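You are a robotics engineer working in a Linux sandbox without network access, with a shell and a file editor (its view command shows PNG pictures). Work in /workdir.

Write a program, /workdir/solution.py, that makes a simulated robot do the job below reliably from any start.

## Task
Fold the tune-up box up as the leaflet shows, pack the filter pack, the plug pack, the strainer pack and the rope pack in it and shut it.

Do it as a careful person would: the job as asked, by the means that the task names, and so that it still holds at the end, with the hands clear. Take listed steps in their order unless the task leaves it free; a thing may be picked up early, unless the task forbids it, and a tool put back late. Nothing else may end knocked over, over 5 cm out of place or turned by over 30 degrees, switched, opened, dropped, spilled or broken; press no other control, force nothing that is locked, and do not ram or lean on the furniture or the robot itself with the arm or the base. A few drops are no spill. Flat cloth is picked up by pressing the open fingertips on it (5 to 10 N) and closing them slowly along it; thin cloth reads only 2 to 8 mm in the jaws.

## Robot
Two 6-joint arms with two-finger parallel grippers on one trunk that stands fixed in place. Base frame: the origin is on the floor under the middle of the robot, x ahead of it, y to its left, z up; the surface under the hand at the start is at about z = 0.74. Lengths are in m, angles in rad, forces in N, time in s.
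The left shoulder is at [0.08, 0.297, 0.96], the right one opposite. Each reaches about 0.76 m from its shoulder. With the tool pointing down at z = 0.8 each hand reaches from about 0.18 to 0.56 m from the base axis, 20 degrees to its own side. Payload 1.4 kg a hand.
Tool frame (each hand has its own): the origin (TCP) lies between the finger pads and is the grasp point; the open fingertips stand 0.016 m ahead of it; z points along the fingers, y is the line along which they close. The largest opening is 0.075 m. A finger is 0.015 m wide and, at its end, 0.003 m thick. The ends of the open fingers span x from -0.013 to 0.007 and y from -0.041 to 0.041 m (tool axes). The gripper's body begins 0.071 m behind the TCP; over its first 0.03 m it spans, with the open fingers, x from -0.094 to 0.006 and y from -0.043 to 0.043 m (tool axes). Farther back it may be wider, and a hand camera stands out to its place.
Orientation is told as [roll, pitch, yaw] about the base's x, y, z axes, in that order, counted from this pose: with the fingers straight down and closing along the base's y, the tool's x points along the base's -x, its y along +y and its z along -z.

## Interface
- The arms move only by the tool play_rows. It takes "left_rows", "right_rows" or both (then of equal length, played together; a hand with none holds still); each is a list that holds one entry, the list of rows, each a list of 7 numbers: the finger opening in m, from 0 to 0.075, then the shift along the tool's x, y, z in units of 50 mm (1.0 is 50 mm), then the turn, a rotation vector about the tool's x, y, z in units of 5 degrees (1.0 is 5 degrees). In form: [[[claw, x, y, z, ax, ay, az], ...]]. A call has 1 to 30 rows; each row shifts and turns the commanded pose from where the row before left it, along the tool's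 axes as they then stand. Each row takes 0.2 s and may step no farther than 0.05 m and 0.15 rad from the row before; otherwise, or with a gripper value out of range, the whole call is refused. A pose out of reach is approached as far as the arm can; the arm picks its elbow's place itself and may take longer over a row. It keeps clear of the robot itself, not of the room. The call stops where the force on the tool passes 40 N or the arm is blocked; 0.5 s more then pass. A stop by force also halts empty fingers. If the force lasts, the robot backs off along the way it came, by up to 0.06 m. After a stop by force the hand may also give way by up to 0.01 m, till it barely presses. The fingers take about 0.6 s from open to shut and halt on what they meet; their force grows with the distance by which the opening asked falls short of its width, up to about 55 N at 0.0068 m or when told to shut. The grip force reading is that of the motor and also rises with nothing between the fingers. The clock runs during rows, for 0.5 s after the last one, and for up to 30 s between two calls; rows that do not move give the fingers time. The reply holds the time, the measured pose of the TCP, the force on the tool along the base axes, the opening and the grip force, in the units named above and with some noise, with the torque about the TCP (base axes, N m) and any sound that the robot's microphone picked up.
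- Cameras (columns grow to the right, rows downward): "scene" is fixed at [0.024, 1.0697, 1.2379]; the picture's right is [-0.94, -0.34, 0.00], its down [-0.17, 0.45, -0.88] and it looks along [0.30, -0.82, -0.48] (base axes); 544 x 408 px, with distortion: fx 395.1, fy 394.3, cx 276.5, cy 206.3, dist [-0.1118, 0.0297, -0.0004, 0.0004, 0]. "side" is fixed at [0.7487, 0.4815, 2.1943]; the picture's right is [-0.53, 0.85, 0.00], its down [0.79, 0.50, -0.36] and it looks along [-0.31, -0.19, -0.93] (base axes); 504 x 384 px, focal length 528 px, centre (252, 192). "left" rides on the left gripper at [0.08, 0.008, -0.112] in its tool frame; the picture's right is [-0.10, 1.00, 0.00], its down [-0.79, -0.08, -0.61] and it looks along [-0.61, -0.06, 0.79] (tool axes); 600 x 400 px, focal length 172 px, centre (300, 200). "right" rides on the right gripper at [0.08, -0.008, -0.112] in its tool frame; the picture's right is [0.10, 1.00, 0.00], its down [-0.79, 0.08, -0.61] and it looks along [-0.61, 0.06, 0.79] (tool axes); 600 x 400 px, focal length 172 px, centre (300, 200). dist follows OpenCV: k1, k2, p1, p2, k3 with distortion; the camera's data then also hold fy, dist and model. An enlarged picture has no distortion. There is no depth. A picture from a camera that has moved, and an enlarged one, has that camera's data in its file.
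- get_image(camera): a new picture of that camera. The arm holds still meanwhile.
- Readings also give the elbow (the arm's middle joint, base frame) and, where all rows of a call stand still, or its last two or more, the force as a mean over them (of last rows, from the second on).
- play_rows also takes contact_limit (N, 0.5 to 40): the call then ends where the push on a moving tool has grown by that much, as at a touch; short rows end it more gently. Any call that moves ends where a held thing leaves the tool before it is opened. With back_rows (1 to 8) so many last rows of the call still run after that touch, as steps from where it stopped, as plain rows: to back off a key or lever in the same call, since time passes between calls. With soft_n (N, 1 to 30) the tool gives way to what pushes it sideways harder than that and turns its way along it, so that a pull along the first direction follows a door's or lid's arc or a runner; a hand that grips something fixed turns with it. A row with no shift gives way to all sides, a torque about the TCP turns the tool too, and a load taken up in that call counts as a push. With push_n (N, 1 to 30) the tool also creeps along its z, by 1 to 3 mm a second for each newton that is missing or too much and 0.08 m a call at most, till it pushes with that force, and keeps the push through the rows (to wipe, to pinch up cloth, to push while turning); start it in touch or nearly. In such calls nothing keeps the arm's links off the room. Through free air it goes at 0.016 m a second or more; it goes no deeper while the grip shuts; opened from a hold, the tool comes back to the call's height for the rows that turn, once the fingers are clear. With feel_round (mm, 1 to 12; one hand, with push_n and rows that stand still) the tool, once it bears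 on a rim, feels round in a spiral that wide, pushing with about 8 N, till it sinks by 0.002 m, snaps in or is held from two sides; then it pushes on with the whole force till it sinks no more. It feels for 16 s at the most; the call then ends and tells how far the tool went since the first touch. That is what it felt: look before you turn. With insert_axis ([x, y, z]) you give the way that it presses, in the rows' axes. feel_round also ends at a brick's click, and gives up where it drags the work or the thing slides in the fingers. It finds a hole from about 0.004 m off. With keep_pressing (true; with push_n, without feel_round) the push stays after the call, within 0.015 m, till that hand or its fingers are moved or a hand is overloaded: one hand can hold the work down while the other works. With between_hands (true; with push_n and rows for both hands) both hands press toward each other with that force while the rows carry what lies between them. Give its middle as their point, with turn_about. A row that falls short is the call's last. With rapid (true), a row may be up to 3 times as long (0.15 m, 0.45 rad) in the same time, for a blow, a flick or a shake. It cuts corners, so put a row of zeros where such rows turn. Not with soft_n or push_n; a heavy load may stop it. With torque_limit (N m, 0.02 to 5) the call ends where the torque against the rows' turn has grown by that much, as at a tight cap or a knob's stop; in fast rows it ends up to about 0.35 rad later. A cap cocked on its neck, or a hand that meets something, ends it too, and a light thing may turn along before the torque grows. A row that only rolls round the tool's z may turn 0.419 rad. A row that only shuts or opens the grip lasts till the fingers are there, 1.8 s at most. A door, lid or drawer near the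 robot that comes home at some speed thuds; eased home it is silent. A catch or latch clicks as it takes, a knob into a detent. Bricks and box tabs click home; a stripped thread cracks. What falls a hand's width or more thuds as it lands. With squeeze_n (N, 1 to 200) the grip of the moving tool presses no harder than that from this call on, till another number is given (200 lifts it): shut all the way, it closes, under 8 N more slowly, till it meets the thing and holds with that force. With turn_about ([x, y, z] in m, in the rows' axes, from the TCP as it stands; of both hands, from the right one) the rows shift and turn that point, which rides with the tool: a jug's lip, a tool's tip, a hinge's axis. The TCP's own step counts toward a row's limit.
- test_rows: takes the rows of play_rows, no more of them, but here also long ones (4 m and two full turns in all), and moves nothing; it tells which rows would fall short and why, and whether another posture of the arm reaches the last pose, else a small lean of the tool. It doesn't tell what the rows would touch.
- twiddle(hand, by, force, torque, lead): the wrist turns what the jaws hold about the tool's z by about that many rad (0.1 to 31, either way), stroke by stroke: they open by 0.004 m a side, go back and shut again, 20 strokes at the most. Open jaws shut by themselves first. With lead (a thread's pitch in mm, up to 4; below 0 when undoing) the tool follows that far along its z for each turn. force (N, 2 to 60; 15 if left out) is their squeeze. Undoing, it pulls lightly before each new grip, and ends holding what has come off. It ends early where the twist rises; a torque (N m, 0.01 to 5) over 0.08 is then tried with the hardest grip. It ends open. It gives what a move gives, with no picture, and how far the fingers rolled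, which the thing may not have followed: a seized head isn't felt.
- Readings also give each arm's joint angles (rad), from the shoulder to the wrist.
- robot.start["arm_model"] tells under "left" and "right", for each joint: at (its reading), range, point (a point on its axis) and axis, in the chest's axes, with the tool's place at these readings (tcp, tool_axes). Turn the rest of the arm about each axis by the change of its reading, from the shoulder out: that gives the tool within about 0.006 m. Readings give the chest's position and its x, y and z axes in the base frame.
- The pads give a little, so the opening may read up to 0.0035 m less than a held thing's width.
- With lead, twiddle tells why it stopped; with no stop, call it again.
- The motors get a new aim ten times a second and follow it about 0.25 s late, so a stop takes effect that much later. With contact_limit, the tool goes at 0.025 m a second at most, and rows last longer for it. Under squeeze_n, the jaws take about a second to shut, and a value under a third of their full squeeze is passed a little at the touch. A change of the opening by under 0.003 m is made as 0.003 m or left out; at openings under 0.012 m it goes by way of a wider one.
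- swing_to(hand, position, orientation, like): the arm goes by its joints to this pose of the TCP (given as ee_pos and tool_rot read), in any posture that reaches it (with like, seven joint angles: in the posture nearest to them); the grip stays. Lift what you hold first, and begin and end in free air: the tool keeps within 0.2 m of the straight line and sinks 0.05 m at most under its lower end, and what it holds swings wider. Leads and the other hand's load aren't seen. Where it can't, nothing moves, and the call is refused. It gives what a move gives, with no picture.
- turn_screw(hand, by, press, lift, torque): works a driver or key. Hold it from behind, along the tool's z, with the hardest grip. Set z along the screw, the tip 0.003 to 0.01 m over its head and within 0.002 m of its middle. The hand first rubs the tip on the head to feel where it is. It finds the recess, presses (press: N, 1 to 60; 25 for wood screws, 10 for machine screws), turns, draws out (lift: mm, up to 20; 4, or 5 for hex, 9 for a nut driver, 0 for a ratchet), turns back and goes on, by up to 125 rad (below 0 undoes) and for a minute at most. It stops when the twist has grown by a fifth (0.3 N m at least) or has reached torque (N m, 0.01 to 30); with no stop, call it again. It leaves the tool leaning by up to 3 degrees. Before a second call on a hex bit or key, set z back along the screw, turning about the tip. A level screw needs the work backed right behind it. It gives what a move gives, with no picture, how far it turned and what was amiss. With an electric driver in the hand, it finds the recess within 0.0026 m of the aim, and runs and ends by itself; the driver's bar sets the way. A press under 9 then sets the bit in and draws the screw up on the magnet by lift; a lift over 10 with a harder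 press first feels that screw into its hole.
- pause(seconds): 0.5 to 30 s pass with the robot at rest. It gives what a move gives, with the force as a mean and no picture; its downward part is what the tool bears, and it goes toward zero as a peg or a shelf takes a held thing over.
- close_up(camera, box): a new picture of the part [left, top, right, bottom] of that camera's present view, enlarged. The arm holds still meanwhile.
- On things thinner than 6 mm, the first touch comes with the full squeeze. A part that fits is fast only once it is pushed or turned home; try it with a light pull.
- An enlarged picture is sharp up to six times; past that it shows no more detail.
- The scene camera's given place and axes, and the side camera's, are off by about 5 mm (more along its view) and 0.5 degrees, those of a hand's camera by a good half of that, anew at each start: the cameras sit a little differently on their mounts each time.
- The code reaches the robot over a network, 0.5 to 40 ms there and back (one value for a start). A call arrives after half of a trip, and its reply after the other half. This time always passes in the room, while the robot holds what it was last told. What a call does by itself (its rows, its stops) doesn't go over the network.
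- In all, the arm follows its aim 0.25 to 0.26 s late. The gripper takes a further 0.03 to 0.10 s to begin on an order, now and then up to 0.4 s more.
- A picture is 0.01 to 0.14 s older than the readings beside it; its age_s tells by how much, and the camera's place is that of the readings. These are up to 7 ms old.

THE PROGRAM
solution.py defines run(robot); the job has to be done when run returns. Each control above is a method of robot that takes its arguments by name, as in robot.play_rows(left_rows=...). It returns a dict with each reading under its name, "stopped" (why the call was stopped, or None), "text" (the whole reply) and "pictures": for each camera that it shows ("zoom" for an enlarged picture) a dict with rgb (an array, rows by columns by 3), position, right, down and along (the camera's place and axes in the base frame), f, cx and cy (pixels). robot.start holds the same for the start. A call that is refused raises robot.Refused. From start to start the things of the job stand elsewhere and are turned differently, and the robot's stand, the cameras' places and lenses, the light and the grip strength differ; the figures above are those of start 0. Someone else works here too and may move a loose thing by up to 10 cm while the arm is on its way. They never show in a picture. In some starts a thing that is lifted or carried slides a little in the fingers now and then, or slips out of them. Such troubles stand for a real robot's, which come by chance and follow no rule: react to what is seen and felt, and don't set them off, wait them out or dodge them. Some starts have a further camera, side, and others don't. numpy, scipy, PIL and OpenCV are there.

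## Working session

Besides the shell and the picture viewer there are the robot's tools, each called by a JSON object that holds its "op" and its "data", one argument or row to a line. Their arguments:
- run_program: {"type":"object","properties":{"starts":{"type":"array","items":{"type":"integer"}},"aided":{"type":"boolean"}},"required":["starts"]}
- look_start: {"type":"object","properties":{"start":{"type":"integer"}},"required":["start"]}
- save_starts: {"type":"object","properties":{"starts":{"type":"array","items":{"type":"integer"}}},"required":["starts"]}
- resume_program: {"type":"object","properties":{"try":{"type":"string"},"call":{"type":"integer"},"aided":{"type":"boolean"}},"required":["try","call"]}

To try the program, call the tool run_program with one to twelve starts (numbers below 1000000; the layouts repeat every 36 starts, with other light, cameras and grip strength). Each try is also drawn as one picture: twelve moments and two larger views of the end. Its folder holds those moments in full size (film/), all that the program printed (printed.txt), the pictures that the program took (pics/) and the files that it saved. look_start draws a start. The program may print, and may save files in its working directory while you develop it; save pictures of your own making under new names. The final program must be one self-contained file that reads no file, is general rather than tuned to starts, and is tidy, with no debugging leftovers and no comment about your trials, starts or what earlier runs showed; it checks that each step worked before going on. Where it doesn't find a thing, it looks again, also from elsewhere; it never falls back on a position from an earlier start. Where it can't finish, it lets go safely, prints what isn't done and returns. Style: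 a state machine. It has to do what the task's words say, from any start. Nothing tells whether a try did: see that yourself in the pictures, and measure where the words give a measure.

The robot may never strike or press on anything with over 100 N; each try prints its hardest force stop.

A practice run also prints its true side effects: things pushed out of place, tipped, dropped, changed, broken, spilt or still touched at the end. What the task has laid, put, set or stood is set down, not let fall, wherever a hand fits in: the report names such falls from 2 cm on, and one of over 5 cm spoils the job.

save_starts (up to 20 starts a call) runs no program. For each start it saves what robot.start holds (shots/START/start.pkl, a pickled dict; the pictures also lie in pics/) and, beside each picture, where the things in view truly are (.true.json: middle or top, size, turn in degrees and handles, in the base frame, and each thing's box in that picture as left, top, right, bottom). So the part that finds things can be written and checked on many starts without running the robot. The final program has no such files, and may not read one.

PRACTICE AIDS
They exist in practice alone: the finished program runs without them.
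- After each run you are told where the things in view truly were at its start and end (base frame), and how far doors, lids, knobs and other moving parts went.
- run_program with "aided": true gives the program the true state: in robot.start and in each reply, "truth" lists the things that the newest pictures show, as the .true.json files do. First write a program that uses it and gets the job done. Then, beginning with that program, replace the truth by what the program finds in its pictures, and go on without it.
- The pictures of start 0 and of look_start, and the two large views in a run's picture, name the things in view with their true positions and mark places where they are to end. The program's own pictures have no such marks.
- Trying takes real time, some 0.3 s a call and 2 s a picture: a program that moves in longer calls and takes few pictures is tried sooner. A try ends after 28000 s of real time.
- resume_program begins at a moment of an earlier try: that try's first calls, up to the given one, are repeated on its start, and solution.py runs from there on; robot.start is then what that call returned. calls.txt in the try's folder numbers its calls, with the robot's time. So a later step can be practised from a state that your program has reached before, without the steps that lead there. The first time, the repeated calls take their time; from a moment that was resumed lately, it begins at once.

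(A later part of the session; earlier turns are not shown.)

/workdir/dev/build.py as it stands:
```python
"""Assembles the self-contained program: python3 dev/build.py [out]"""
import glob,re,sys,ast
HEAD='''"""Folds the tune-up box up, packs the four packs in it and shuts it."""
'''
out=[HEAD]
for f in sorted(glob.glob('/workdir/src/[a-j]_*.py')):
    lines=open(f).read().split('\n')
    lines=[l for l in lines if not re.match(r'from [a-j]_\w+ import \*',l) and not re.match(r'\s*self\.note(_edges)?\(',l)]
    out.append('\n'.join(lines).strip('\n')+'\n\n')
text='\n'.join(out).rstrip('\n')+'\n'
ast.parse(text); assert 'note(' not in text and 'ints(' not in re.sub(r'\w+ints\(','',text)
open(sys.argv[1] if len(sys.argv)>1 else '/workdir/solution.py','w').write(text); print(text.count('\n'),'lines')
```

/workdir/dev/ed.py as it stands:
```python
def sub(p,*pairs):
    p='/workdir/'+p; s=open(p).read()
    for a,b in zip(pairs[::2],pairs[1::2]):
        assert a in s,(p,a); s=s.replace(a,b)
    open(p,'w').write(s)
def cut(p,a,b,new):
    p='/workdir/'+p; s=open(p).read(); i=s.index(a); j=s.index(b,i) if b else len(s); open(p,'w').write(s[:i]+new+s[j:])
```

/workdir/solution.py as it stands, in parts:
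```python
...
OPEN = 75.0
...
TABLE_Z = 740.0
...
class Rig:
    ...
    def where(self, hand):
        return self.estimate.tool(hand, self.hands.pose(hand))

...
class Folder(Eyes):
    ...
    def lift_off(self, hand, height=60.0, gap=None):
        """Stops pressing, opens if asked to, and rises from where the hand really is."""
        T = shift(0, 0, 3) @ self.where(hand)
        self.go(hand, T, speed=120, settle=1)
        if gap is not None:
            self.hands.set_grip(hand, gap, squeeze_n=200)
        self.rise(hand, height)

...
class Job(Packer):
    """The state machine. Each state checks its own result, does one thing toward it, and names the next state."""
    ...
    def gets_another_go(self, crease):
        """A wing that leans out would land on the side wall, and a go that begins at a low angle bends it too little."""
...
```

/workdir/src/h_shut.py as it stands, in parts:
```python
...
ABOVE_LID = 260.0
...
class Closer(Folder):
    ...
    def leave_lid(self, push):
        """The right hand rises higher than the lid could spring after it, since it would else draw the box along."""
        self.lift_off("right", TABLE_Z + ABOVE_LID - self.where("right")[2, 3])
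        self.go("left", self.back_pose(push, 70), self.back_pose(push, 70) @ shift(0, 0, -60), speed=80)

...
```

View /tmp/s230.png

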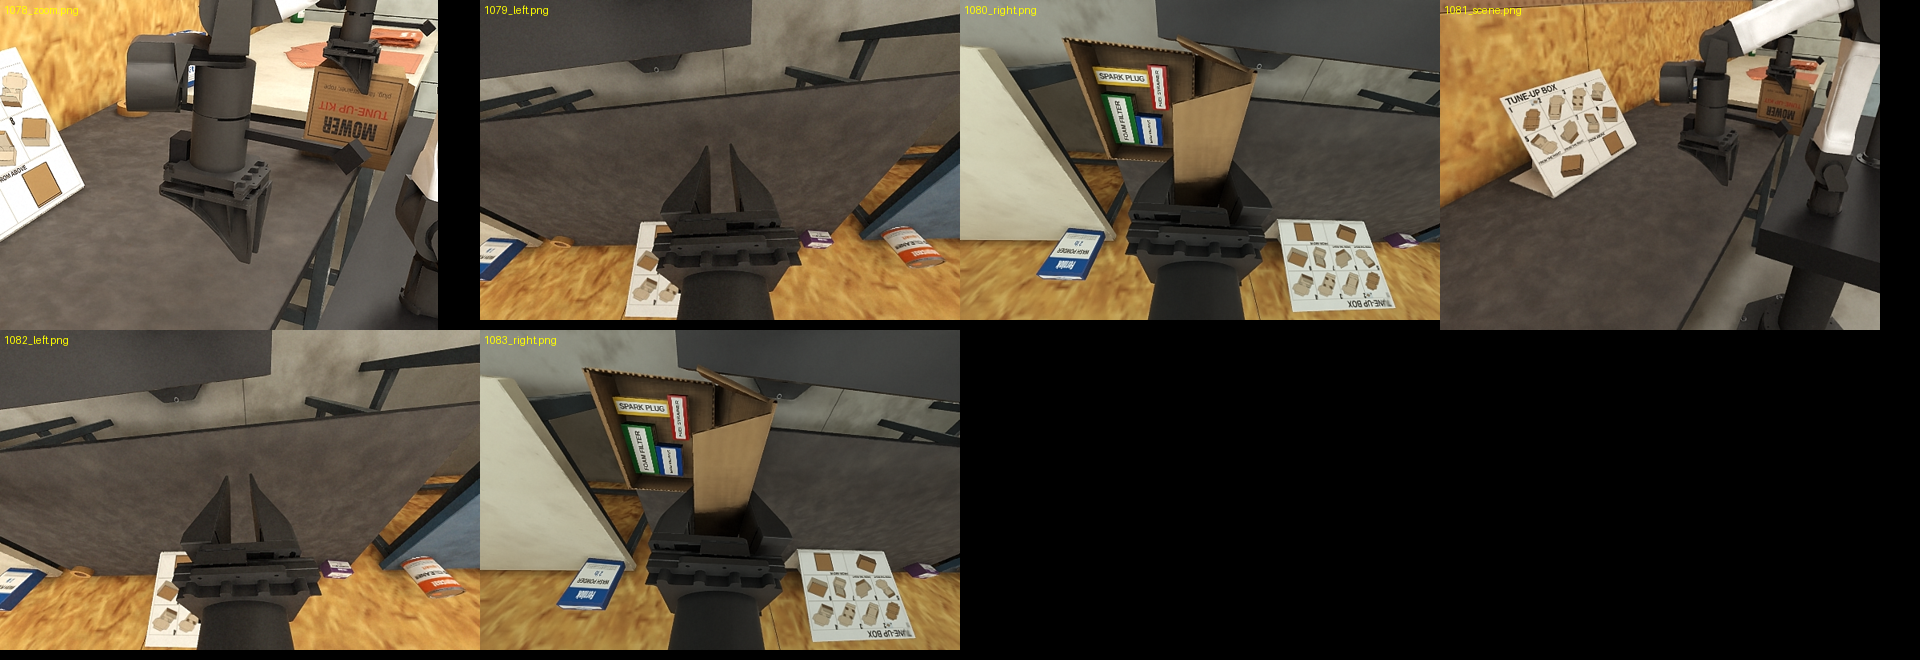

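```bash
cd /workdir; python3 - <<'E'
import sys; sys.path.insert(0,'dev')
from ed import *
sub('src/h_shut.py',
'''        """The right hand rises higher than the lid could spring after it, since it would else draw the box along."""
        self.lift_off("right", TABLE_Z + ABOVE_LID - self.where("right")[2, 3])
''','''        """The right hand opens and rises higher than the lid could spring after it, lest it draw the box along."""
        self.lift_off("right", 40)
        self.lift_off("right", TABLE_Z + ABOVE_LID - self.where("right")[2, 3], gap=OPEN)
''')
E
python3 dev/build.py; python3 - <<'E'
import solution as s
J=s.Job.__new__(s.Job); J.tries={}; J.bent_from={}
for ang,fr in ((83,40),(92,40),(88,55),(92,55),(92,86)):
    J.tries={}; J.angle=lambda c:ang; J.bent_from={'near wing':fr}
    print(ang,fr,[J.gets_another_go('near wing') for _ in range(5)],J.gets_another_go('flap'))
E
rm -rf __pycache__; cp solution.py dev/solution_143.py
```

```text
2669 lines
83 40 [True, True, True, False, False] False
92 40 [True, True, True, False, False] False
88 55 [True, True, True, False, False] False
92 55 [False, False, False, False, False] False
92 86 [False, False, False, False, False] False
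```

{"op": "run_program", "data": {
  "starts": [266,273,236,238,239,241,242,243,244,245]
}}

```text
start 266: the program ran to its end; ended at 1684 s after 1034 calls; force stops 0; side effects: none; picture: runs/143_start266/film.png
truly, at the start (base frame, m): tune-up box middle [0.522, 0.197, 0.741], turned 22.0 degrees; filter pack middle [0.368, -0.301, 0.753], turned -167.0 degrees; tune-up box inside top [0.521, 0.198, 0.743], turned 22.0 degrees; plug pack middle [0.603, -0.213, 0.752], turned 54.0 degrees; strainer pack middle [0.558, -0.091, 0.754], turned 44.0 degrees; rope pack middle [0.379, -0.093, 0.752], turned 19.0 degrees; tune-up box left side middle [0.408, 0.15, 0.741], turned to 0.0 degrees (shut 90.0, open 0.0); tune-up box left front ear middle [0.451, 0.046, 0.741], turned to -0.0 degrees (shut 90.0, open 0.0); tune-up box left back ear middle [0.365, 0.254, 0.741], turned to 0.0 degrees (shut 90.0, open 0.0); tune-up box front wall middle [0.565, 0.092, 0.741], turned to -0.0 degrees (shut 90.0, open 0.0); tune-up box wall top middle [0.576, 0.065, 0.741], turned to -0.0 degrees (shut 90.0, open 0.0); tune-up box inner wall middle [0.587, 0.037, 0.741], turned to -0.0 degrees (shut 90.0, open 0.0); tune-up box back wall middle [0.478, 0.302, 0.741], turned to -0.0 degrees (shut 90.0, open 0.0); tune-up box left lid wing middle [0.332, 0.362, 0.741], turned to 0.0 degrees (shut 90.0, open 0.0); tune-up box lid middle [0.437, 0.401, 0.741], turned to 0.0 degrees (shut 90.0, open 0.0); tune-up box right side middle [0.635, 0.244, 0.741], turned to 0.0 degrees (shut 90.0, open 0.0)
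truly, at the end (base frame, m): tune-up box middle [0.38, -0.026, 0.741], turned 1.0 degrees; filter pack middle [0.404, -0.057, 0.756], turned -178.0 degrees; plug pack middle [0.325, -0.054, 0.755], turned 91.0 degrees; strainer pack middle [0.341, 0.027, 0.757], turned 2.0 degrees; rope pack middle [0.419, 0.01, 0.755], turned 1.0 degrees; tune-up box left front ear middle [0.315, -0.111, 0.768], turned to 89.6 degrees (shut 90.0, open 0.0); tune-up box wall top middle [0.382, -0.11, 0.795], turned to 83.2 degrees (shut 90.0, open 0.0); tune-up box front wall middle [0.382, -0.113, 0.768], turned to 89.5 degrees (shut 90.0, open 0.0); tune-up box inner wall middle [0.382, -0.106, 0.769], turned to 96.0 degrees (shut 90.0, open 0.0); tune-up box lid flap middle [0.382, -0.102, 0.768], turned to 86.0 degrees (shut 90.0, open 0.0); tune-up box left back ear middle [0.312, 0.056, 0.768], turned to 89.5 degrees (shut 90.0, open 0.0); tune-up box right front ear middle [0.449, -0.108, 0.768], turned to 89.6 degrees (shut 90.0, open 0.0); tune-up box back wall middle [0.378, 0.061, 0.768], turned to 87.7 degrees (shut 90.0, open 0.0); tune-up box left side middle [0.284, -0.028, 0.768], turned to 90.5 degrees (shut 90.0, open 0.0); tune-up box left lid wing middle [0.289, -0.024, 0.772], turned to 94.0 degrees (shut 90.0, open 0.0); tune-up box lid middle [0.38, -0.019, 0.792], turned to 93.8 degrees (shut 90.0, open 0.0)
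truly, parts that move: tune-up box left side turns from 90 (shut) to 0 (open) degrees: 0 at the start, 0 to 137.3 on the way, 90.5 at the end; tune-up box left front ear turns from 90 (shut) to 0 (open) degrees: -0 at the start, -3.9 to 139.3 on the way, 89.6 at the end; tune-up box left back ear turns from 90 (shut) to 0 (open) degrees: 0 at the start, -4 to 142 on the way, 89.5 at the end; tune-up box front wall turns from 90 (shut) to 0 (open) degrees: -0 at the start, -0.1 to 90.8 on the way, 89.5 at the end; tune-up box wall top turns from 90 (shut) to 0 (open) degrees: -0 at the start, -0.5 to 83.4 on the way, 83.2 at the end; tune-up box inner wall turns from 90 (shut) to 0 (open) degrees: -0 at the start, -0.2 to 121.8 on the way, 96 at the end; tune-up box back wall turns from 90 (shut) to 0 (open) degrees: -0 at the start, -0.1 to 90.5 on the way, 87.7 at the end; tune-up box left lid wing turns from 90 (shut) to 0 (open) degrees: 0 at the start, 0 to 158.1 on the way, 94 at the end
raise_sides: the near side did not bend
The box is folded, packed and shut.

start 273: the program ran to its end; ended at 1488 s after 933 calls; force stops 0; side effects: none; picture: runs/143_start273/film.png
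truly, at the start (base frame, m): tune-up box middle [0.462, 0.039, 0.741], turned -1.0 degrees; filter pack middle [0.372, -0.276, 0.753], turned 173.0 degrees; tune-up box inside top [0.462, 0.041, 0.743], turned -1.0 degrees; plug pack middle [0.489, -0.223, 0.752], turned 16.0 degrees; strainer pack middle [0.621, -0.353, 0.754], turned 8.0 degrees; rope pack middle [0.631, -0.236, 0.752], turned -141.0 degrees; tune-up box left side middle [0.339, 0.042, 0.741], turned to 0.0 degrees (shut 90.0, open 0.0); tune-up box left front ear middle [0.337, -0.071, 0.741], turned to -0.0 degrees (shut 90.0, open 0.0); tune-up box left back ear middle [0.341, 0.154, 0.741], turned to 0.0 degrees (shut 90.0, open 0.0); tune-up box front wall middle [0.46, -0.074, 0.741], turned to -0.0 degrees (shut 90.0, open 0.0); tune-up box inner wall middle [0.459, -0.133, 0.741], turned to -0.0 degrees (shut 90.0, open 0.0); tune-up box back wall middle [0.464, 0.153, 0.741], turned to -0.0 degrees (shut 90.0, open 0.0); tune-up box wall top middle [0.459, -0.104, 0.741], turned to -0.0 degrees (shut 90.0, open 0.0); tune-up box left lid wing middle [0.354, 0.266, 0.741], turned to 0.0 degrees (shut 90.0, open 0.0); tune-up box lid middle [0.466, 0.261, 0.741], turned to 0.0 degrees (shut 90.0, open 0.0); tune-up box right side middle [0.585, 0.037, 0.741], turned to 0.0 degrees (shut 90.0, open 0.0)
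truly, at the end (base frame, m): tune-up box middle [0.397, -0.036, 0.741], turned 0.0 degrees; filter pack middle [0.421, -0.065, 0.756], turned -180.0 degrees; tune-up box inside top [0.397, -0.035, 0.743], turned 0.0 degrees; plug pack middle [0.341, -0.057, 0.755], turned 89.0 degrees; strainer pack middle [0.355, 0.016, 0.757], turned 1.0 degrees; rope pack middle [0.437, 0.002, 0.755], turned 179.0 degrees; tune-up box left front ear middle [0.33, -0.119, 0.768], turned to 89.6 degrees (shut 90.0, open 0.0); tune-up box wall top middle [0.397, -0.12, 0.795], turned to 86.3 degrees (shut 90.0, open 0.0); tune-up box front wall middle [0.397, -0.123, 0.768], turned to 89.5 degrees (shut 90.0, open 0.0); tune-up box inner wall middle [0.397, -0.116, 0.769], turned to 92.9 degrees (shut 90.0, open 0.0); tune-up box lid flap middle [0.397, -0.112, 0.766], turned to 85.2 degrees (shut 90.0, open 0.0); tune-up box right front ear middle [0.464, -0.12, 0.768], turned to 89.6 degrees (shut 90.0, open 0.0); tune-up box left back ear middle [0.331, 0.048, 0.768], turned to 89.5 degrees (shut 90.0, open 0.0); tune-up box left side middle [0.301, -0.036, 0.768], turned to 90.4 degrees (shut 90.0, open 0.0); tune-up box left lid wing middle [0.306, -0.031, 0.77], turned to 91.7 degrees (shut 90.0, open 0.0); tune-up box back wall middle [0.398, 0.051, 0.768], turned to 87.8 degrees (shut 90.0, open 0.0)
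truly, parts that move: tune-up box left side turns from 90 (shut) to 0 (open) degrees: 0 at the start, 0 to 135.2 on the way, 90.4 at the end; tune-up box left front ear turns from 90 (shut) to 0 (open) degrees: -0 at the start, -1.4 to 139.7 on the way, 89.6 at the end; tune-up box left back ear turns from 90 (shut) to 0 (open) degrees: 0 at the start, -1.4 to 142.2 on the way, 89.5 at the end; tune-up box front wall turns from 90 (shut) to 0 (open) degrees: -0 at the start, -0.1 to 91.8 on the way, 89.5 at the end; tune-up box inner wall turns from 90 (shut) to 0 (open) degrees: -0 at the start, -0.1 to 121.3 on the way, 92.9 at the end; tune-up box back wall turns from 90 (shut) to 0 (open) degrees: -0 at the start, -0 to 90.5 on the way, 87.8 at the end; tune-up box wall top turns from 90 (shut) to 0 (open) degrees: -0 at the start, -0 to 86.5 on the way, 86.3 at the end; tune-up box left lid wing turns from 90 (shut) to 0 (open) degrees: 0 at the start, 0 to 154.3 on the way, 91.7 at the end
make_room: the plug pack is not where it was
raise_sides: a pose is out of the arm's reach
The box is folded, packed and shut.

start 236: the program ran to its end; ended at 1503 s after 910 calls; force stops 0; side effects: none; picture: runs/143_start236/film.png
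truly, at the start (base frame, m): tune-up box middle [0.441, 0.077, 0.741], turned 17.0 degrees; filter pack middle [0.479, -0.231, 0.753], turned 70.0 degrees; tune-up box inside top [0.441, 0.079, 0.743], turned 17.0 degrees; plug pack middle [0.529, -0.364, 0.752], turned 39.0 degrees; strainer pack middle [0.372, -0.174, 0.754], turned 168.0 degrees; rope pack middle [0.611, -0.221, 0.752], turned 128.0 degrees; tune-up box left side middle [0.324, 0.041, 0.741], turned to 0.0 degrees (shut 90.0, open 0.0); tune-up box left back ear middle [0.291, 0.149, 0.741], turned to 0.0 degrees (shut 90.0, open 0.0); tune-up box left front ear middle [0.357, -0.067, 0.741], turned to -0.0 degrees (shut 90.0, open 0.0); tune-up box inner wall middle [0.492, -0.088, 0.741], turned to -0.0 degrees (shut 90.0, open 0.0); tune-up box wall top middle [0.483, -0.06, 0.741], turned to -0.0 degrees (shut 90.0, open 0.0); tune-up box back wall middle [0.408, 0.185, 0.741], turned to -0.0 degrees (shut 90.0, open 0.0); tune-up box left lid wing middle [0.268, 0.259, 0.741], turned to 0.0 degrees (shut 90.0, open 0.0); tune-up box front wall middle [0.475, -0.031, 0.741], turned to -0.0 degrees (shut 90.0, open 0.0); tune-up box lid middle [0.377, 0.289, 0.741], turned to -0.0 degrees (shut 90.0, open 0.0); tune-up box right side middle [0.559, 0.113, 0.741], turned to 0.0 degrees (shut 90.0, open 0.0)
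truly, at the end (base frame, m): tune-up box middle [0.388, -0.036, 0.741], turned 1.0 degrees; filter pack middle [0.413, -0.065, 0.756], turned 1.0 degrees; tune-up box inside top [0.388, -0.034, 0.743], turned 1.0 degrees; plug pack middle [0.332, -0.052, 0.755], turned 91.0 degrees; strainer pack middle [0.357, 0.02, 0.757], turned -179.0 degrees; rope pack middle [0.432, 0.001, 0.755], turned -178.0 degrees; tune-up box left front ear middle [0.322, -0.121, 0.768], turned to 89.6 degrees (shut 90.0, open 0.0); tune-up box wall top middle [0.39, -0.119, 0.795], turned to 81.6 degrees (shut 90.0, open 0.0); tune-up box front wall middle [0.39, -0.123, 0.768], turned to 89.5 degrees (shut 90.0, open 0.0); tune-up box inner wall middle [0.39, -0.116, 0.769], turned to 97.6 degrees (shut 90.0, open 0.0); tune-up box lid flap middle [0.39, -0.111, 0.766], turned to 85.3 degrees (shut 90.0, open 0.0); tune-up box right front ear middle [0.457, -0.118, 0.768], turned to 89.6 degrees (shut 90.0, open 0.0); tune-up box left back ear middle [0.319, 0.046, 0.768], turned to 89.5 degrees (shut 90.0, open 0.0); tune-up box left side middle [0.291, -0.038, 0.768], turned to 89.6 degrees (shut 90.0, open 0.0); tune-up box left lid wing middle [0.296, -0.034, 0.77], turned to 91.1 degrees (shut 90.0, open 0.0); tune-up box back wall middle [0.386, 0.052, 0.768], turned to 87.8 degrees (shut 90.0, open 0.0)
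truly, parts that move: tune-up box left side turns from 90 (shut) to 0 (open) degrees: 0 at the start, 0 to 133.3 on the way, 89.6 at the end; tune-up box left back ear turns from 90 (shut) to 0 (open) degrees: 0 at the start, 0 to 142.8 on the way, 89.5 at the end; tune-up box left front ear turns from 90 (shut) to 0 (open) degrees: -0 at the start, -0 to 138.9 on the way, 89.6 at the end; tune-up box inner wall turns from 90 (shut) to 0 (open) degrees: -0 at the start, -0.1 to 120.9 on the way, 97.6 at the end; tune-up box wall top turns from 90 (shut) to 0 (open) degrees: -0 at the start, -0 to 81.8 on the way, 81.6 at the end; tune-up box back wall turns from 90 (shut) to 0 (open) degrees: -0 at the start, -0.1 to 90.5 on the way, 87.8 at the end; tune-up box left lid wing turns from 90 (shut) to 0 (open) degrees: 0 at the start, 0 to 154.1 on the way, 91.1 at the end; tune-up box front wall turns from 90 (shut) to 0 (open) degrees: -0 at the start, -0.1 to 92.3 on the way, 89.5 at the end
The box is folded, packed and shut.

start 238: the program ran to its end; ended at 1581 s after 978 calls; force stops 0; side effects: none; picture: runs/143_start238/film.png
truly, at the start (base frame, m): tune-up box middle [0.428, 0.184, 0.741], turned 22.0 degrees; filter pack middle [0.41, -0.169, 0.753], turned 173.0 degrees; tune-up box inside top [0.427, 0.186, 0.743], turned 22.0 degrees; plug pack middle [0.426, -0.076, 0.752], turned 170.0 degrees; strainer pack middle [0.297, -0.152, 0.754], turned 75.0 degrees; rope pack middle [0.553, -0.229, 0.752], turned -102.0 degrees; tune-up box left side middle [0.314, 0.137, 0.741], turned to 0.0 degrees (shut 90.0, open 0.0); tune-up box left front ear middle [0.357, 0.033, 0.741], turned to -0.0 degrees (shut 90.0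, open 0.0); tune-up box left back ear middle [0.271, 0.241, 0.741], turned to 0.0 degrees (shut 90.0, open 0.0); tune-up box front wall middle [0.471, 0.079, 0.741], turned to -0.0 degrees (shut 90.0, open 0.0); tune-up box wall top middle [0.483, 0.052, 0.741], turned to -0.0 degrees (shut 90.0, open 0.0); tune-up box back wall middle [0.385, 0.289, 0.741], turned to -0.0 degrees (shut 90.0, open 0.0); tune-up box inner wall middle [0.494, 0.024, 0.741], turned to -0.0 degrees (shut 90.0, open 0.0); tune-up box left lid wing middle [0.238, 0.349, 0.741], turned to 0.0 degrees (shut 90.0, open 0.0); tune-up box right side middle [0.542, 0.231, 0.741], turned to 0.0 degrees (shut 90.0, open 0.0); tune-up box right front ear middle [0.585, 0.127, 0.741], turned to -0.0 degrees (shut 90.0, open 0.0)
truly, at the end (base frame, m): tune-up box middle [0.391, -0.03, 0.741], turned 0.0 degrees; filter pack middle [0.416, -0.061, 0.756], turned -179.0 degrees; tune-up box inside top [0.391, -0.028, 0.743], turned 0.0 degrees; plug pack middle [0.336, -0.05, 0.755], turned -89.0 degrees; strainer pack middle [0.352, 0.025, 0.757], turned 0.0 degrees; rope pack middle [0.431, 0.008, 0.755], turned -179.0 degrees; tune-up box left front ear middle [0.325, -0.114, 0.768], turned to 89.6 degrees (shut 90.0, open 0.0); tune-up box wall top middle [0.392, -0.114, 0.795], turned to 81.0 degrees (shut 90.0, open 0.0); tune-up box front wall middle [0.392, -0.117, 0.768], turned to 89.5 degrees (shut 90.0, open 0.0); tune-up box inner wall middle [0.392, -0.11, 0.769], turned to 98.1 degrees (shut 90.0, open 0.0); tune-up box lid flap middle [0.392, -0.105, 0.768], turned to 86.1 degrees (shut 90.0, open 0.0); tune-up box right front ear middle [0.459, -0.113, 0.768], turned to 89.6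 degrees (shut 90.0, open 0.0); tune-up box left back ear middle [0.324, 0.053, 0.768], turned to 89.5 degrees (shut 90.0, open 0.0); tune-up box left side middle [0.295, -0.031, 0.768], turned to 90.5 degrees (shut 90.0, open 0.0); tune-up box back wall middle [0.391, 0.057, 0.768], turned to 87.7 degrees (shut 90.0, open 0.0); tune-up box left lid wing middle [0.3, -0.027, 0.772], turned to 91.9 degrees (shut 90.0, open 0.0)
truly, parts that move: tune-up box left side turns from 90 (shut) to 0 (open) degrees: 0 at the start, 0 to 136.6 on the way, 90.5 at the end; tune-up box left front ear turns from 90 (shut) to 0 (open) degrees: -0 at the start, -3 to 136.5 on the way, 89.6 at the end; tune-up box left back ear turns from 90 (shut) to 0 (open) degrees: 0 at the start, -3.1 to 140 on the way, 89.5 at the end; tune-up box front wall turns from 90 (shut) to 0 (open) degrees: -0 at the start, -0.1 to 91 on the way, 89.5 at the end; tune-up box wall top turns from 90 (shut) to 0 (open) degrees: -0 at the start, -0 to 81.2 on the way, 81 at the end; tune-up box back wall turns from 90 (shut) to 0 (open) degrees: -0 at the start, -0 to 90.5 on the way, 87.7 at the end; tune-up box inner wall turns from 90 (shut) to 0 (open) degrees: -0 at the start, -0.1 to 121.3 on the way, 98.1 at the end; tune-up box left lid wing turns from 90 (shut) to 0 (open) degrees: 0 at the start, 0 to 154.5 on the way, 91.9 at the end
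fold_lid_edges: the arm was stopped: out of reach
The box is folded, packed and shut.

start 239: the program ran to its end; ended at 1525 s after 939 calls; force stops 0; side effects: none; picture: runs/143_start239/film.png
truly, at the start (base frame, m): tune-up box middle [0.415, 0.18, 0.741], turned -14.0 degrees; filter pack middle [0.231, -0.087, 0.753], turned -91.0 degrees; tune-up box inside top [0.415, 0.181, 0.743], turned -14.0 degrees; plug pack middle [0.468, -0.179, 0.752], turned 49.0 degrees; strainer pack middle [0.293, -0.104, 0.754], turned 91.0 degrees; rope pack middle [0.365, -0.267, 0.752], turned -131.0 degrees; tune-up box left front ear middle [0.268, 0.1, 0.741], turned to -0.0 degrees (shut 90.0, open 0.0); tune-up box front wall middle [0.388, 0.07, 0.741], turned to -0.0 degrees (shut 90.0, open 0.0); tune-up box wall top middle [0.381, 0.041, 0.741], turned to -0.0 degrees (shut 90.0, open 0.0); tune-up box inner wall middle [0.374, 0.012, 0.741], turned to -0.0 degrees (shut 90.0, open 0.0); tune-up box left side middle [0.295, 0.209, 0.741], turned to 0.0 degrees (shut 90.0, open 0.0); tune-up box right front ear middle [0.507, 0.041, 0.741], turned to -0.0 degrees (shut 90.0, open 0.0); tune-up box right side middle [0.534, 0.15, 0.741], turned to 0.0 degrees (shut 90.0, open 0.0); tune-up box left back ear middle [0.322, 0.318, 0.741], turned to 0.0 degrees (shut 90.0, open 0.0); tune-up box back wall middle [0.442, 0.29, 0.741], turned to -0.0 degrees (shut 90.0, open 0.0); tune-up box right back ear middle [0.561, 0.26, 0.741], turned to 0.0 degrees (shut 90.0, open 0.0)
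truly, at the end (base frame, m): tune-up box middle [0.366, -0.001, 0.741], turned -1.0 degrees; filter pack middle [0.387, -0.031, 0.756], turned -1.0 degrees; tune-up box inside top [0.366, 0.001, 0.743], turned -1.0 degrees; plug pack middle [0.306, -0.016, 0.755], turned 89.0 degrees; strainer pack middle [0.328, 0.055, 0.757], turned -1.0 degrees; rope pack middle [0.408, 0.036, 0.755], turned 178.0 degrees; tune-up box left front ear middle [0.296, -0.082, 0.768], turned to 89.6 degrees (shut 90.0, open 0.0); tune-up box left back ear middle [0.3, 0.084, 0.768], turned to 89.5 degrees (shut 90.0, open 0.0); tune-up box wall top middle [0.364, -0.084, 0.795], turned to 78.8 degrees (shut 90.0, open 0.0); tune-up box front wall middle [0.364, -0.087, 0.768], turned to 89.6 degrees (shut 90.0, open 0.0); tune-up box back wall middle [0.368, 0.087, 0.768], turned to 87.8 degrees (shut 90.0, open 0.0); tune-up box inner wall middle [0.364, -0.08, 0.77], turned to 100.2 degrees (shut 90.0, open 0.0); tune-up box lid flap middle [0.364, -0.076, 0.766], turned to 85.3 degrees (shut 90.0, open 0.0); tune-up box right front ear middle [0.431, -0.086, 0.768], turned to 89.6 degrees (shut 90.0, open 0.0); tune-up box right back ear middle [0.435, 0.081, 0.768], turned to 89.8 degrees (shut 90.0, open 0.0); tune-up box left lid wing middle [0.274, 0.006, 0.77], turned to 90.1 degrees (shut 90.0, open 0.0)
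truly, parts that move: tune-up box left front ear turns from 90 (shut) to 0 (open) degrees: -0 at the start, -3 to 142 on the way, 89.6 at the end; tune-up box front wall turns from 90 (shut) to 0 (open) degrees: -0 at the start, -0.1 to 92.2 on the way, 89.6 at the end; tune-up box wall top turns from 90 (shut) to 0 (open) degrees: -0 at the start, -0 to 81.1 on the way, 78.8 at the end; tune-up box inner wall turns from 90 (shut) to 0 (open) degrees: -0 at the start, -0 to 120.2 on the way, 100.2 at the end; tune-up box left side turns from 90 (shut) to 0 (open) degrees: 0 at the start, 0 to 136.7 on the way, 89.9 at the end; tune-up box right front ear turns from 90 (shut) to 0 (open) degrees: -0 at the start, -4.3 to 145.5 on the way, 89.6 at the end; tune-up box right side turns from 90 (shut) to 0 (open) degrees: 0 at the start, 0 to 137.6 on the way, 89.7 at the end; tune-up box left back ear turns from 90 (shut) to 0 (open) degrees: 0 at the start, -3.1 to 144.3 on the way, 89.5 at the end
The box is folded, packed and shut.

start 241: the program ran to its end; ended at 1545 s after 947 calls; force stops 0; side effects: none; picture: runs/143_start241/film.png
truly, at the start (base frame, m): tune-up box middle [0.507, 0.213, 0.741], turned 25.0 degrees; filter pack middle [0.417, -0.055, 0.753], turned 176.0 degrees; tune-up box inside top [0.506, 0.215, 0.743], turned 25.0 degrees; plug pack middle [0.59, -0.075, 0.752], turned -139.0 degrees; strainer pack middle [0.527, -0.165, 0.754], turned 8.0 degrees; rope pack middle [0.667, -0.174, 0.752], turned 46.0 degrees; tune-up box left side middle [0.396, 0.16, 0.741], turned to 0.0 degrees (shut 90.0, open 0.0); tune-up box left back ear middle [0.347, 0.262, 0.741], turned to 0.0 degrees (shut 90.0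, open 0.0); tune-up box left front ear middle [0.444, 0.059, 0.741], turned to -0.0 degrees (shut 90.0, open 0.0); tune-up box left lid wing middle [0.308, 0.368, 0.741], turned to 0.0 degrees (shut 90.0, open 0.0); tune-up box back wall middle [0.458, 0.316, 0.741], turned to -0.0 degrees (shut 90.0, open 0.0); tune-up box front wall middle [0.555, 0.111, 0.741], turned to -0.0 degrees (shut 90.0, open 0.0); tune-up box wall top middle [0.568, 0.084, 0.741], turned to -0.0 degrees (shut 90.0, open 0.0); tune-up box inner wall middle [0.581, 0.058, 0.741], turned to -0.0 degrees (shut 90.0, open 0.0); tune-up box lid middle [0.411, 0.413, 0.741], turned to 0.0 degrees (shut 90.0, open 0.0); tune-up box right side middle [0.618, 0.266, 0.741], turned to 0.0 degrees (shut 90.0, open 0.0)
truly, at the end (base frame, m): tune-up box middle [0.386, -0.023, 0.741], turned -1.0 degrees; plug pack middle [0.327, -0.035, 0.755], turned -91.0 degrees; strainer pack middle [0.351, 0.037, 0.757], turned -1.0 degrees; rope pack middle [0.423, 0.014, 0.755], turned -1.0 degrees; tune-up box left front ear middle [0.317, -0.106, 0.768], turned to 89.6 degrees (shut 90.0, open 0.0); tune-up box wall top middle [0.384, -0.106, 0.795], turned to 80.8 degrees (shut 90.0, open 0.0); tune-up box front wall middle [0.384, -0.11, 0.768], turned to 89.5 degrees (shut 90.0, open 0.0); tune-up box inner wall middle [0.385, -0.103, 0.77], turned to 98.4 degrees (shut 90.0, open 0.0); tune-up box lid flap middle [0.385, -0.098, 0.77], turned to 86.7 degrees (shut 90.0, open 0.0); tune-up box left back ear middle [0.319, 0.061, 0.768], turned to 89.5 degrees (shut 90.0, open 0.0); tune-up box right front ear middle [0.452, -0.107, 0.768], turned to 89.6 degrees (shut 90.0, open 0.0); tune-up box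 back wall middle [0.387, 0.065, 0.768], turned to 87.7 degrees (shut 90.0, open 0.0); tune-up box left side middle [0.289, -0.022, 0.768], turned to 89.9 degrees (shut 90.0, open 0.0); tune-up box left lid wing middle [0.294, -0.018, 0.773], turned to 92.1 degrees (shut 90.0, open 0.0); tune-up box lid middle [0.386, -0.016, 0.793], turned to 93.1 degrees (shut 90.0, open 0.0); tune-up box right back ear middle [0.454, 0.06, 0.768], turned to 89.5 degrees (shut 90.0, open 0.0)
truly, parts that move: tune-up box left side turns from 90 (shut) to 0 (open) degrees: 0 at the start, 0 to 135.9 on the way, 89.9 at the end; tune-up box left back ear turns from 90 (shut) to 0 (open) degrees: 0 at the start, -2.1 to 140.2 on the way, 89.5 at the end; tune-up box left front ear turns from 90 (shut) to 0 (open) degrees: -0 at the start, -2 to 142.5 on the way, 89.6 at the end; tune-up box left lid wing turns from 90 (shut) to 0 (open) degrees: 0 at the start, 0 to 154.8 on the way, 92.1 at the end; tune-up box back wall turns from 90 (shut) to 0 (open) degrees: -0 at the start, -0.2 to 90.5 on the way, 87.7 at the end; tune-up box front wall turns from 90 (shut) to 0 (open) degrees: -0 at the start, -0.1 to 91.5 on the way, 89.5 at the end; tune-up box wall top turns from 90 (shut) to 0 (open) degrees: -0 at the start, -0 to 81 on the way, 80.8 at the end; tune-up box inner wall turns from 90 (shut) to 0 (open) degrees: -0 at the start, -0.1 to 121.3 on the way, 98.4 at the end
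make_room: the filter pack is not in the fingers
The box is folded, packed and shut.

start 242: the program ran to its end; ended at 1509 s after 944 calls; force stops 1, the hardest at 40 N; side effects: none; picture: runs/143_start242/film.png
truly, at the start (base frame, m): tune-up box middle [0.362, 0.246, 0.741], turned 38.0 degrees; filter pack middle [0.231, 0.006, 0.753], turned 0.0 degrees; tune-up box inside top [0.36, 0.247, 0.743], turned 38.0 degrees; plug pack middle [0.244, -0.099, 0.752], turned -35.0 degrees; strainer pack middle [0.424, -0.038, 0.754], turned 147.0 degrees; rope pack middle [0.338, -0.013, 0.752], turned -84.0 degrees; tune-up box back wall middle [0.292, 0.335, 0.741], turned to -0.0 degrees (shut 90.0, open 0.0); tune-up box left front ear middle [0.334, 0.081, 0.741], turned to -0.0 degrees (shut 90.0, open 0.0); tune-up box left back ear middle [0.195, 0.259, 0.741], turned to 0.0 degrees (shut 90.0, open 0.0); tune-up box left side middle [0.265, 0.17, 0.741], turned to 0.0 degrees (shut 90.0, open 0.0); tune-up box right back ear middle [0.389, 0.41, 0.741], turned to 0.0 degrees (shut 90.0, open 0.0); tune-up box right side middle [0.458, 0.322, 0.741], turned to 0.0 degrees (shut 90.0, open 0.0); tune-up box lid middle [0.225, 0.42, 0.741], turned to -0.0 degrees (shut 90.0, open 0.0); tune-up box front wall middle [0.431, 0.157, 0.741], turned to -0.0 degrees (shut 90.0, open 0.0); tune-up box left lid wing middle [0.134, 0.353, 0.741], turned to 0.0 degrees (shut 90.0, open 0.0); tune-up box wall top middle [0.45, 0.133, 0.741], turned to -0.0 degrees (shut 90.0, open 0.0)
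truly, at the end (base frame, m): tune-up box middle [0.388, -0.006, 0.741], turned 1.0 degrees; filter pack middle [0.412, -0.035, 0.756], turned 1.0 degrees; tune-up box inside top [0.388, -0.005, 0.743], turned 1.0 degrees; plug pack middle [0.33, -0.023, 0.755], turned 90.0 degrees; strainer pack middle [0.348, 0.048, 0.757], turned 0.0 degrees; rope pack middle [0.427, 0.031, 0.755], turned -180.0 degrees; tune-up box left front ear middle [0.322, -0.091, 0.768], turned to 89.6 degrees (shut 90.0, open 0.0); tune-up box left back ear middle [0.32, 0.076, 0.768], turned to 89.5 degrees (shut 90.0, open 0.0); tune-up box wall top middle [0.389, -0.09, 0.795], turned to 81.0 degrees (shut 90.0, open 0.0); tune-up box front wall middle [0.389, -0.093, 0.768], turned to 89.5 degrees (shut 90.0, open 0.0); tune-up box back wall middle [0.387, 0.081, 0.768], turned to 87.8 degrees (shut 90.0, open 0.0); tune-up box inner wall middle [0.389, -0.086, 0.769], turned to 98.1 degrees (shut 90.0, open 0.0); tune-up box lid flap middle [0.389, -0.081, 0.766], turned to 85.4 degrees (shut 90.0, open 0.0); tune-up box right front ear middle [0.456, -0.089, 0.768], turned to 89.6 degrees (shut 90.0, open 0.0); box folding leaflet middle [0.661, 0.357, 0.873], turned -79.0 degrees; tune-up box left side middle [0.291, -0.008, 0.768], turned to 90.1 degrees (shut 90.0, open 0.0)
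truly, parts that move: tune-up box back wall turns from 90 (shut) to 0 (open) degrees: -0 at the start, -0.1 to 90.5 on the way, 87.8 at the end; tune-up box left front ear turns from 90 (shut) to 0 (open) degrees: -0 at the start, -0.3 to 140 on the way, 89.6 at the end; tune-up box left back ear turns from 90 (shut) to 0 (open) degrees: 0 at the start, -0.3 to 145.3 on the way, 89.5 at the end; tune-up box left side turns from 90 (shut) to 0 (open) degrees: 0 at the start, 0 to 134.5 on the way, 90.1 at the end; tune-up box right back ear turns from 90 (shut) to 0 (open) degrees: 0 at the start, -16.3 to 143.1 on the way, 89.7 at the end; tune-up box right side turns from 90 (shut) to 0 (open) degrees: 0 at the start, 0 to 143.4 on the way, 89.6 at the end; tune-up box lid turns from 90 (shut) to 0 (open) degrees: -0 at the start, -0.7 to 94.4 on the way, 94.4 at the end; tune-up box front wall turns from 90 (shut) to 0 (open) degrees: -0 at the start, -0.1 to 90.5 on the way, 89.5 at the end
raise_sides: the arm was stopped: stopped in row 2 (left hand): the force on the tool passed its limit at 40 N (the readings are from after the stop); the commanded pose is now the measured one
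The box is folded, packed and shut.

start 243: the program ran to its end; ended at 1589 s after 987 calls; force stops 1, the hardest at 42 N; side effects: none; picture: runs/143_start243/film.png
truly, at the start (base frame, m): tune-up box middle [0.346, 0.22, 0.741], turned 22.0 degrees; filter pack middle [0.248, -0.121, 0.753], turned 109.0 degrees; tune-up box inside top [0.346, 0.222, 0.743], turned 22.0 degrees; plug pack middle [0.503, -0.164, 0.752], turned -136.0 degrees; strainer pack middle [0.619, -0.057, 0.754], turned 110.0 degrees; rope pack middle [0.474, -0.03, 0.752], turned 116.0 degrees; tune-up box left front ear middle [0.276, 0.069, 0.741], turned to -0.0 degrees (shut 90.0, open 0.0); tune-up box inner wall middle [0.412, 0.061, 0.741], turned to -0.0 degrees (shut 90.0, open 0.0); tune-up box wall top middle [0.401, 0.088, 0.741], turned to -0.0 degrees (shut 90.0, open 0.0); tune-up box left side middle [0.233, 0.173, 0.741], turned to 0.0 degrees (shut 90.0, open 0.0); tune-up box front wall middle [0.39, 0.116, 0.741], turned to -0.0 degrees (shut 90.0, open 0.0); tune-up box left back ear middle [0.19, 0.277, 0.741], turned to 0.0 degrees (shut 90.0, open 0.0); tune-up box back wall middle [0.303, 0.325, 0.741], turned to -0.0 degrees (shut 90.0, open 0.0); tune-up box right side middle [0.46, 0.267, 0.741], turned to 0.0 degrees (shut 90.0, open 0.0); tune-up box right front ear middle [0.503, 0.163, 0.741], turned to 0.0 degrees (shut 90.0, open 0.0); tune-up box right back ear middle [0.417, 0.371, 0.741], turned to 0.0 degrees (shut 90.0, open 0.0)
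truly, at the end (base frame, m): tune-up box middle [0.364, 0.003, 0.741], turned -9.0 degrees; tune-up box inside top [0.364, 0.005, 0.743], turned -9.0 degrees; plug pack middle [0.304, -0.007, 0.755], turned -99.0 degrees; strainer pack middle [0.334, 0.06, 0.757], turned -8.0 degrees; rope pack middle [0.408, 0.03, 0.755], turned -9.0 degrees; tune-up box left back ear middle [0.311, 0.096, 0.768], turned to 89.5 degrees (shut 90.0, open 0.0); tune-up box wall top middle [0.35, -0.079, 0.795], turned to 85.8 degrees (shut 90.0, open 0.0); tune-up box left front ear middle [0.284, -0.068, 0.768], turned to 89.6 degrees (shut 90.0, open 0.0); tune-up box front wall middle [0.35, -0.083, 0.768], turned to 89.5 degrees (shut 90.0, open 0.0); tune-up box back wall middle [0.378, 0.09, 0.768], turned to 87.7 degrees (shut 90.0, open 0.0); tune-up box inner wall middle [0.351, -0.075, 0.769], turned to 93.4 degrees (shut 90.0, open 0.0); tune-up box lid flap middle [0.352, -0.071, 0.768], turned to 85.9 degrees (shut 90.0, open 0.0); tune-up box right front ear middle [0.417, -0.09, 0.768], turned to 89.6 degrees (shut 90.0, open 0.0); box folding leaflet middle [0.626, 0.272, 0.873], turned -89.0 degrees; tune-up box right back ear middle [0.444, 0.075, 0.768], turned to 89.6 degrees (shut 90.0, open 0.0); tune-up box left lid wing middle [0.274, 0.022, 0.771], turned to 91.8 degrees (shut 90.0, open 0.0)
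truly, parts that move: tune-up box left front ear turns from 90 (shut) to 0 (open) degrees: -0 at the start, -3.9 to 140.2 on the way, 89.6 at the end; tune-up box inner wall turns from 90 (shut) to 0 (open) degrees: -0 at the start, -0.1 to 120.6 on the way, 93.4 at the end; tune-up box wall top turns from 90 (shut) to 0 (open) degrees: -0 at the start, -0 to 86 on the way, 85.8 at the end; tune-up box left side turns from 90 (shut) to 0 (open) degrees: 0 at the start, 0 to 137.2 on the way, 90.2 at the end; tune-up box front wall turns from 90 (shut) to 0 (open) degrees: -0 at the start, -0.1 to 91 on the way, 89.5 at the end; tune-up box left back ear turns from 90 (shut) to 0 (open) degrees: 0 at the start, -4 to 140.7 on the way, 89.5 at the end; tune-up box back wall turns from 90 (shut) to 0 (open) degrees: -0 at the start, -0.3 to 90.5 on the way, 87.7 at the end; tune-up box right side turns from 90 (shut) to 0 (open) degrees: 0 at the start, 0 to 137.2 on the way, 89.6 at the end
fold_lid_edges: the arm was stopped: stopped in row 3 (left hand): the force on the tool passed its limit at 42 N (the readings are from after the stop); the commanded pose is now the measured one
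The box is folded, packed and shut.

start 244: the program ran to its end; ended at 1446 s after 926 calls; force stops 0; side effects: none; picture: runs/143_start244/film.png
truly, at the start (base frame, m): tune-up box middle [0.454, 0.271, 0.741], turned 4.0 degrees; filter pack middle [0.325, -0.029, 0.753], turned 21.0 degrees; tune-up box inside top [0.454, 0.273, 0.743], turned 4.0 degrees; plug pack middle [0.482, -0.013, 0.752], turned 72.0 degrees; strainer pack middle [0.503, -0.166, 0.754], turned -16.0 degrees; rope pack middle [0.34, -0.156, 0.752], turned 16.0 degrees; tune-up box left front ear middle [0.339, 0.15, 0.741], turned to -0.0 degrees (shut 90.0, open 0.0); tune-up box left side middle [0.331, 0.263, 0.741], turned to 0.0 degrees (shut 90.0, open 0.0); tune-up box front wall middle [0.461, 0.158, 0.741], turned to -0.0 degrees (shut 90.0, open 0.0); tune-up box left back ear middle [0.323, 0.375, 0.741], turned to 0.0 degrees (shut 90.0, open 0.0); tune-up box wall top middle [0.464, 0.128, 0.741], turned to -0.0 degrees (shut 90.0, open 0.0); tune-up box inner wall middle [0.465, 0.099, 0.741], turned to -0.0 degrees (shut 90.0, open 0.0); tune-up box back wall middle [0.446, 0.384, 0.741], turned to -0.0 degrees (shut 90.0, open 0.0); tune-up box left lid wing middle [0.326, 0.487, 0.741], turned to 0.0 degrees (shut 90.0, open 0.0); tune-up box right front ear middle [0.584, 0.167, 0.741], turned to -0.0 degrees (shut 90.0, open 0.0); tune-up box right side middle [0.577, 0.279, 0.741], turned to 0.0 degrees (shut 90.0, open 0.0)
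truly, at the end (base frame, m): tune-up box middle [0.373, -0.028, 0.741], turned 2.0 degrees; filter pack middle [0.397, -0.054, 0.756], turned 2.0 degrees; tune-up box inside top [0.373, -0.026, 0.743], turned 2.0 degrees; plug pack middle [0.314, -0.043, 0.755], turned 92.0 degrees; strainer pack middle [0.349, 0.034, 0.757], turned 2.0 degrees; rope pack middle [0.424, 0.014, 0.755], turned 93.0 degrees; tune-up box left front ear middle [0.309, -0.114, 0.768], turned to 89.6 degrees (shut 90.0, open 0.0); tune-up box wall top middle [0.376, -0.111, 0.795], turned to 80.7 degrees (shut 90.0, open 0.0); tune-up box front wall middle [0.376, -0.115, 0.768], turned to 89.5 degrees (shut 90.0, open 0.0); tune-up box inner wall middle [0.376, -0.108, 0.77], turned to 98.4 degrees (shut 90.0, open 0.0); tune-up box lid flap middle [0.376, -0.103, 0.766], turned to 85.4 degrees (shut 90.0, open 0.0); tune-up box left back ear middle [0.303, 0.053, 0.768], turned to 89.5 degrees (shut 90.0, open 0.0); tune-up box right front ear middle [0.443, -0.109, 0.768], turned to 89.6 degrees (shut 90.0, open 0.0); tune-up box back wall middle [0.369, 0.06, 0.768], turned to 87.8 degrees (shut 90.0, open 0.0); tune-up box left side middle [0.277, -0.032, 0.768], turned to 90.8 degrees (shut 90.0, open 0.0); tune-up box left lid wing middle [0.281, -0.027, 0.771], turned to 90.9 degrees (shut 90.0, open 0.0)
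truly, parts that move: tune-up box left front ear turns from 90 (shut) to 0 (open) degrees: -0 at the start, -2.2 to 134 on the way, 89.6 at the end; tune-up box left side turns from 90 (shut) to 0 (open) degrees: 0 at the start, 0 to 136.1 on the way, 90.8 at the end; tune-up box front wall turns from 90 (shut) to 0 (open) degrees: -0 at the start, -0.1 to 92.9 on the way, 89.5 at the end; tune-up box left back ear turns from 90 (shut) to 0 (open) degrees: 0 at the start, -2.3 to 141.5 on the way, 89.5 at the end; tune-up box wall top turns from 90 (shut) to 0 (open) degrees: -0 at the start, -0 to 80.9 on the way, 80.7 at the end; tune-up box inner wall turns from 90 (shut) to 0 (open) degrees: -0 at the start, -0.1 to 122.5 on the way, 98.4 at the end; tune-up box back wall turns from 90 (shut) to 0 (open) degrees: -0 at the start, -0.1 to 90.5 on the way, 87.8 at the end; tune-up box left lid wing turns from 90 (shut) to 0 (open) degrees: 0 at the start, 0 to 153.4 on the way, 90.9 at the end
make_room: the rope pack did not come to rest where it should
make_room: the plug pack did not come to rest where it should
The box is folded, packed and shut.

start 245: the program ran to its end; ended at 1356 s after 867 calls; force stops 5, the hardest at 46 N; side effects: none; picture: runs/143_start245/film.png
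truly, at the start (base frame, m): tune-up box middle [0.499, 0.169, 0.741], turned 12.0 degrees; filter pack middle [0.417, -0.308, 0.753], turned -27.0 degrees; tune-up box inside top [0.498, 0.171, 0.743], turned 12.0 degrees; plug pack middle [0.691, -0.25, 0.752], turned 6.0 degrees; strainer pack middle [0.632, -0.181, 0.754], turned -81.0 degrees; rope pack middle [0.522, -0.125, 0.752], turned 20.0 degrees; tune-up box left side middle [0.378, 0.144, 0.741], turned to 0.0 degrees (shut 90.0, open 0.0); tune-up box left front ear middle [0.402, 0.034, 0.741], turned to -0.0 degrees (shut 90.0, open 0.0); tune-up box left back ear middle [0.355, 0.254, 0.741], turned to 0.0 degrees (shut 90.0, open 0.0); tune-up box front wall middle [0.522, 0.059, 0.741], turned to -0.0 degrees (shut 90.0, open 0.0); tune-up box wall top middle [0.529, 0.029, 0.741], turned to -0.0 degrees (shut 90.0, open 0.0); tune-up box inner wall middle [0.535, 0.001, 0.741], turned to -0.0 degrees (shut 90.0, open 0.0); tune-up box back wall middle [0.475, 0.28, 0.741], turned to -0.0 degrees (shut 90.0, open 0.0); tune-up box left lid wing middle [0.341, 0.365, 0.741], turned to 0.0 degrees (shut 90.0, open 0.0); tune-up box right side middle [0.619, 0.195, 0.741], turned to 0.0 degrees (shut 90.0, open 0.0); tune-up box right front ear middle [0.642, 0.085, 0.741], turned to -0.0 degrees (shut 90.0, open 0.0)
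truly, at the end (base frame, m): tune-up box middle [0.386, -0.004, 0.742], turned -10.0 degrees; filter pack middle [0.337, -0.471, 0.753], turned -94.0 degrees; tune-up box inside top [0.386, -0.002, 0.743], turned -10.0 degrees; plug pack middle [0.691, -0.25, 0.752], turned 6.0 degrees; strainer pack middle [0.632, -0.181, 0.754], turned -81.0 degrees; rope pack middle [0.432, -0.477, 0.752], turned -5.0 degrees; tune-up box left lid wing middle [0.312, 0.237, 0.742], turned to 0.0 degrees (shut 90.0, open 0.0); tune-up box lid flap middle [0.44, 0.317, 0.742], turned to 0.0 degrees (shut 90.0, open 0.0); tune-up box inner wall middle [0.357, -0.172, 0.751], turned to 20.6 degrees (shut 90.0, open 0.0); tune-up box lid middle [0.423, 0.215, 0.741], turned to 0.0 degrees (shut 90.0, open 0.0); tune-up box wall top middle [0.362, -0.145, 0.742], turned to 1.2 degrees (shut 90.0, open 0.0); tune-up box left back ear middle [0.33, 0.094, 0.772], turned to 83.4 degrees (shut 90.0, open 0.0); tune-up box front wall middle [0.367, -0.115, 0.742], turned to 0.0 degrees (shut 90.0, open 0.0); tune-up box left front ear middle [0.3, -0.08, 0.772], turned to 77.4 degrees (shut 90.0, open 0.0); tune-up box back wall middle [0.405, 0.108, 0.742], turned to -0.0 degrees (shut 90.0, open 0.0); tune-up box right front ear middle [0.443, -0.1, 0.773], turned to 86.4 degrees (shut 90.0, open 0.0)
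truly, parts that move: tune-up box left side turns from 90 (shut) to 0 (open) degrees: 0 at the start, 0 to 136.7 on the way, 81.5 at the end; tune-up box left front ear turns from 90 (shut) to 0 (open) degrees: -0 at the start, -3.1 to 133.9 on the way, 77.4 at the end; tune-up box left back ear turns from 90 (shut) to 0 (open) degrees: 0 at the start, -3.2 to 143.9 on the way, 83.4 at the end; tune-up box front wall turns from 90 (shut) to 0 (open) degrees: -0 at the start, -0.1 to 1.3 on the way, 0 at the end; tune-up box wall top turns from 90 (shut) to 0 (open) degrees: -0 at the start, -0 to 10.7 on the way, 1.2 at the end; tune-up box inner wall turns from 90 (shut) to 0 (open) degrees: -0 at the start, -0.2 to 41.9 on the way, 20.6 at the end; tune-up box back wall turns from 90 (shut) to 0 (open) degrees: -0 at the start, -0.1 to 0.1 on the way, -0 at the end; tune-up box left lid wing turns from 90 (shut) to 0 (open) degrees: 0 at the start, 0 to 0 on the way, 0 at the end
raise_sides: the near side did not bend
raise_sides: the near side did not bend
raise_sides: the far side did not bend
raise_sides: the far side did not bend
Not done: stopped at 'roll front wall' (can't lock the front wall).
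```

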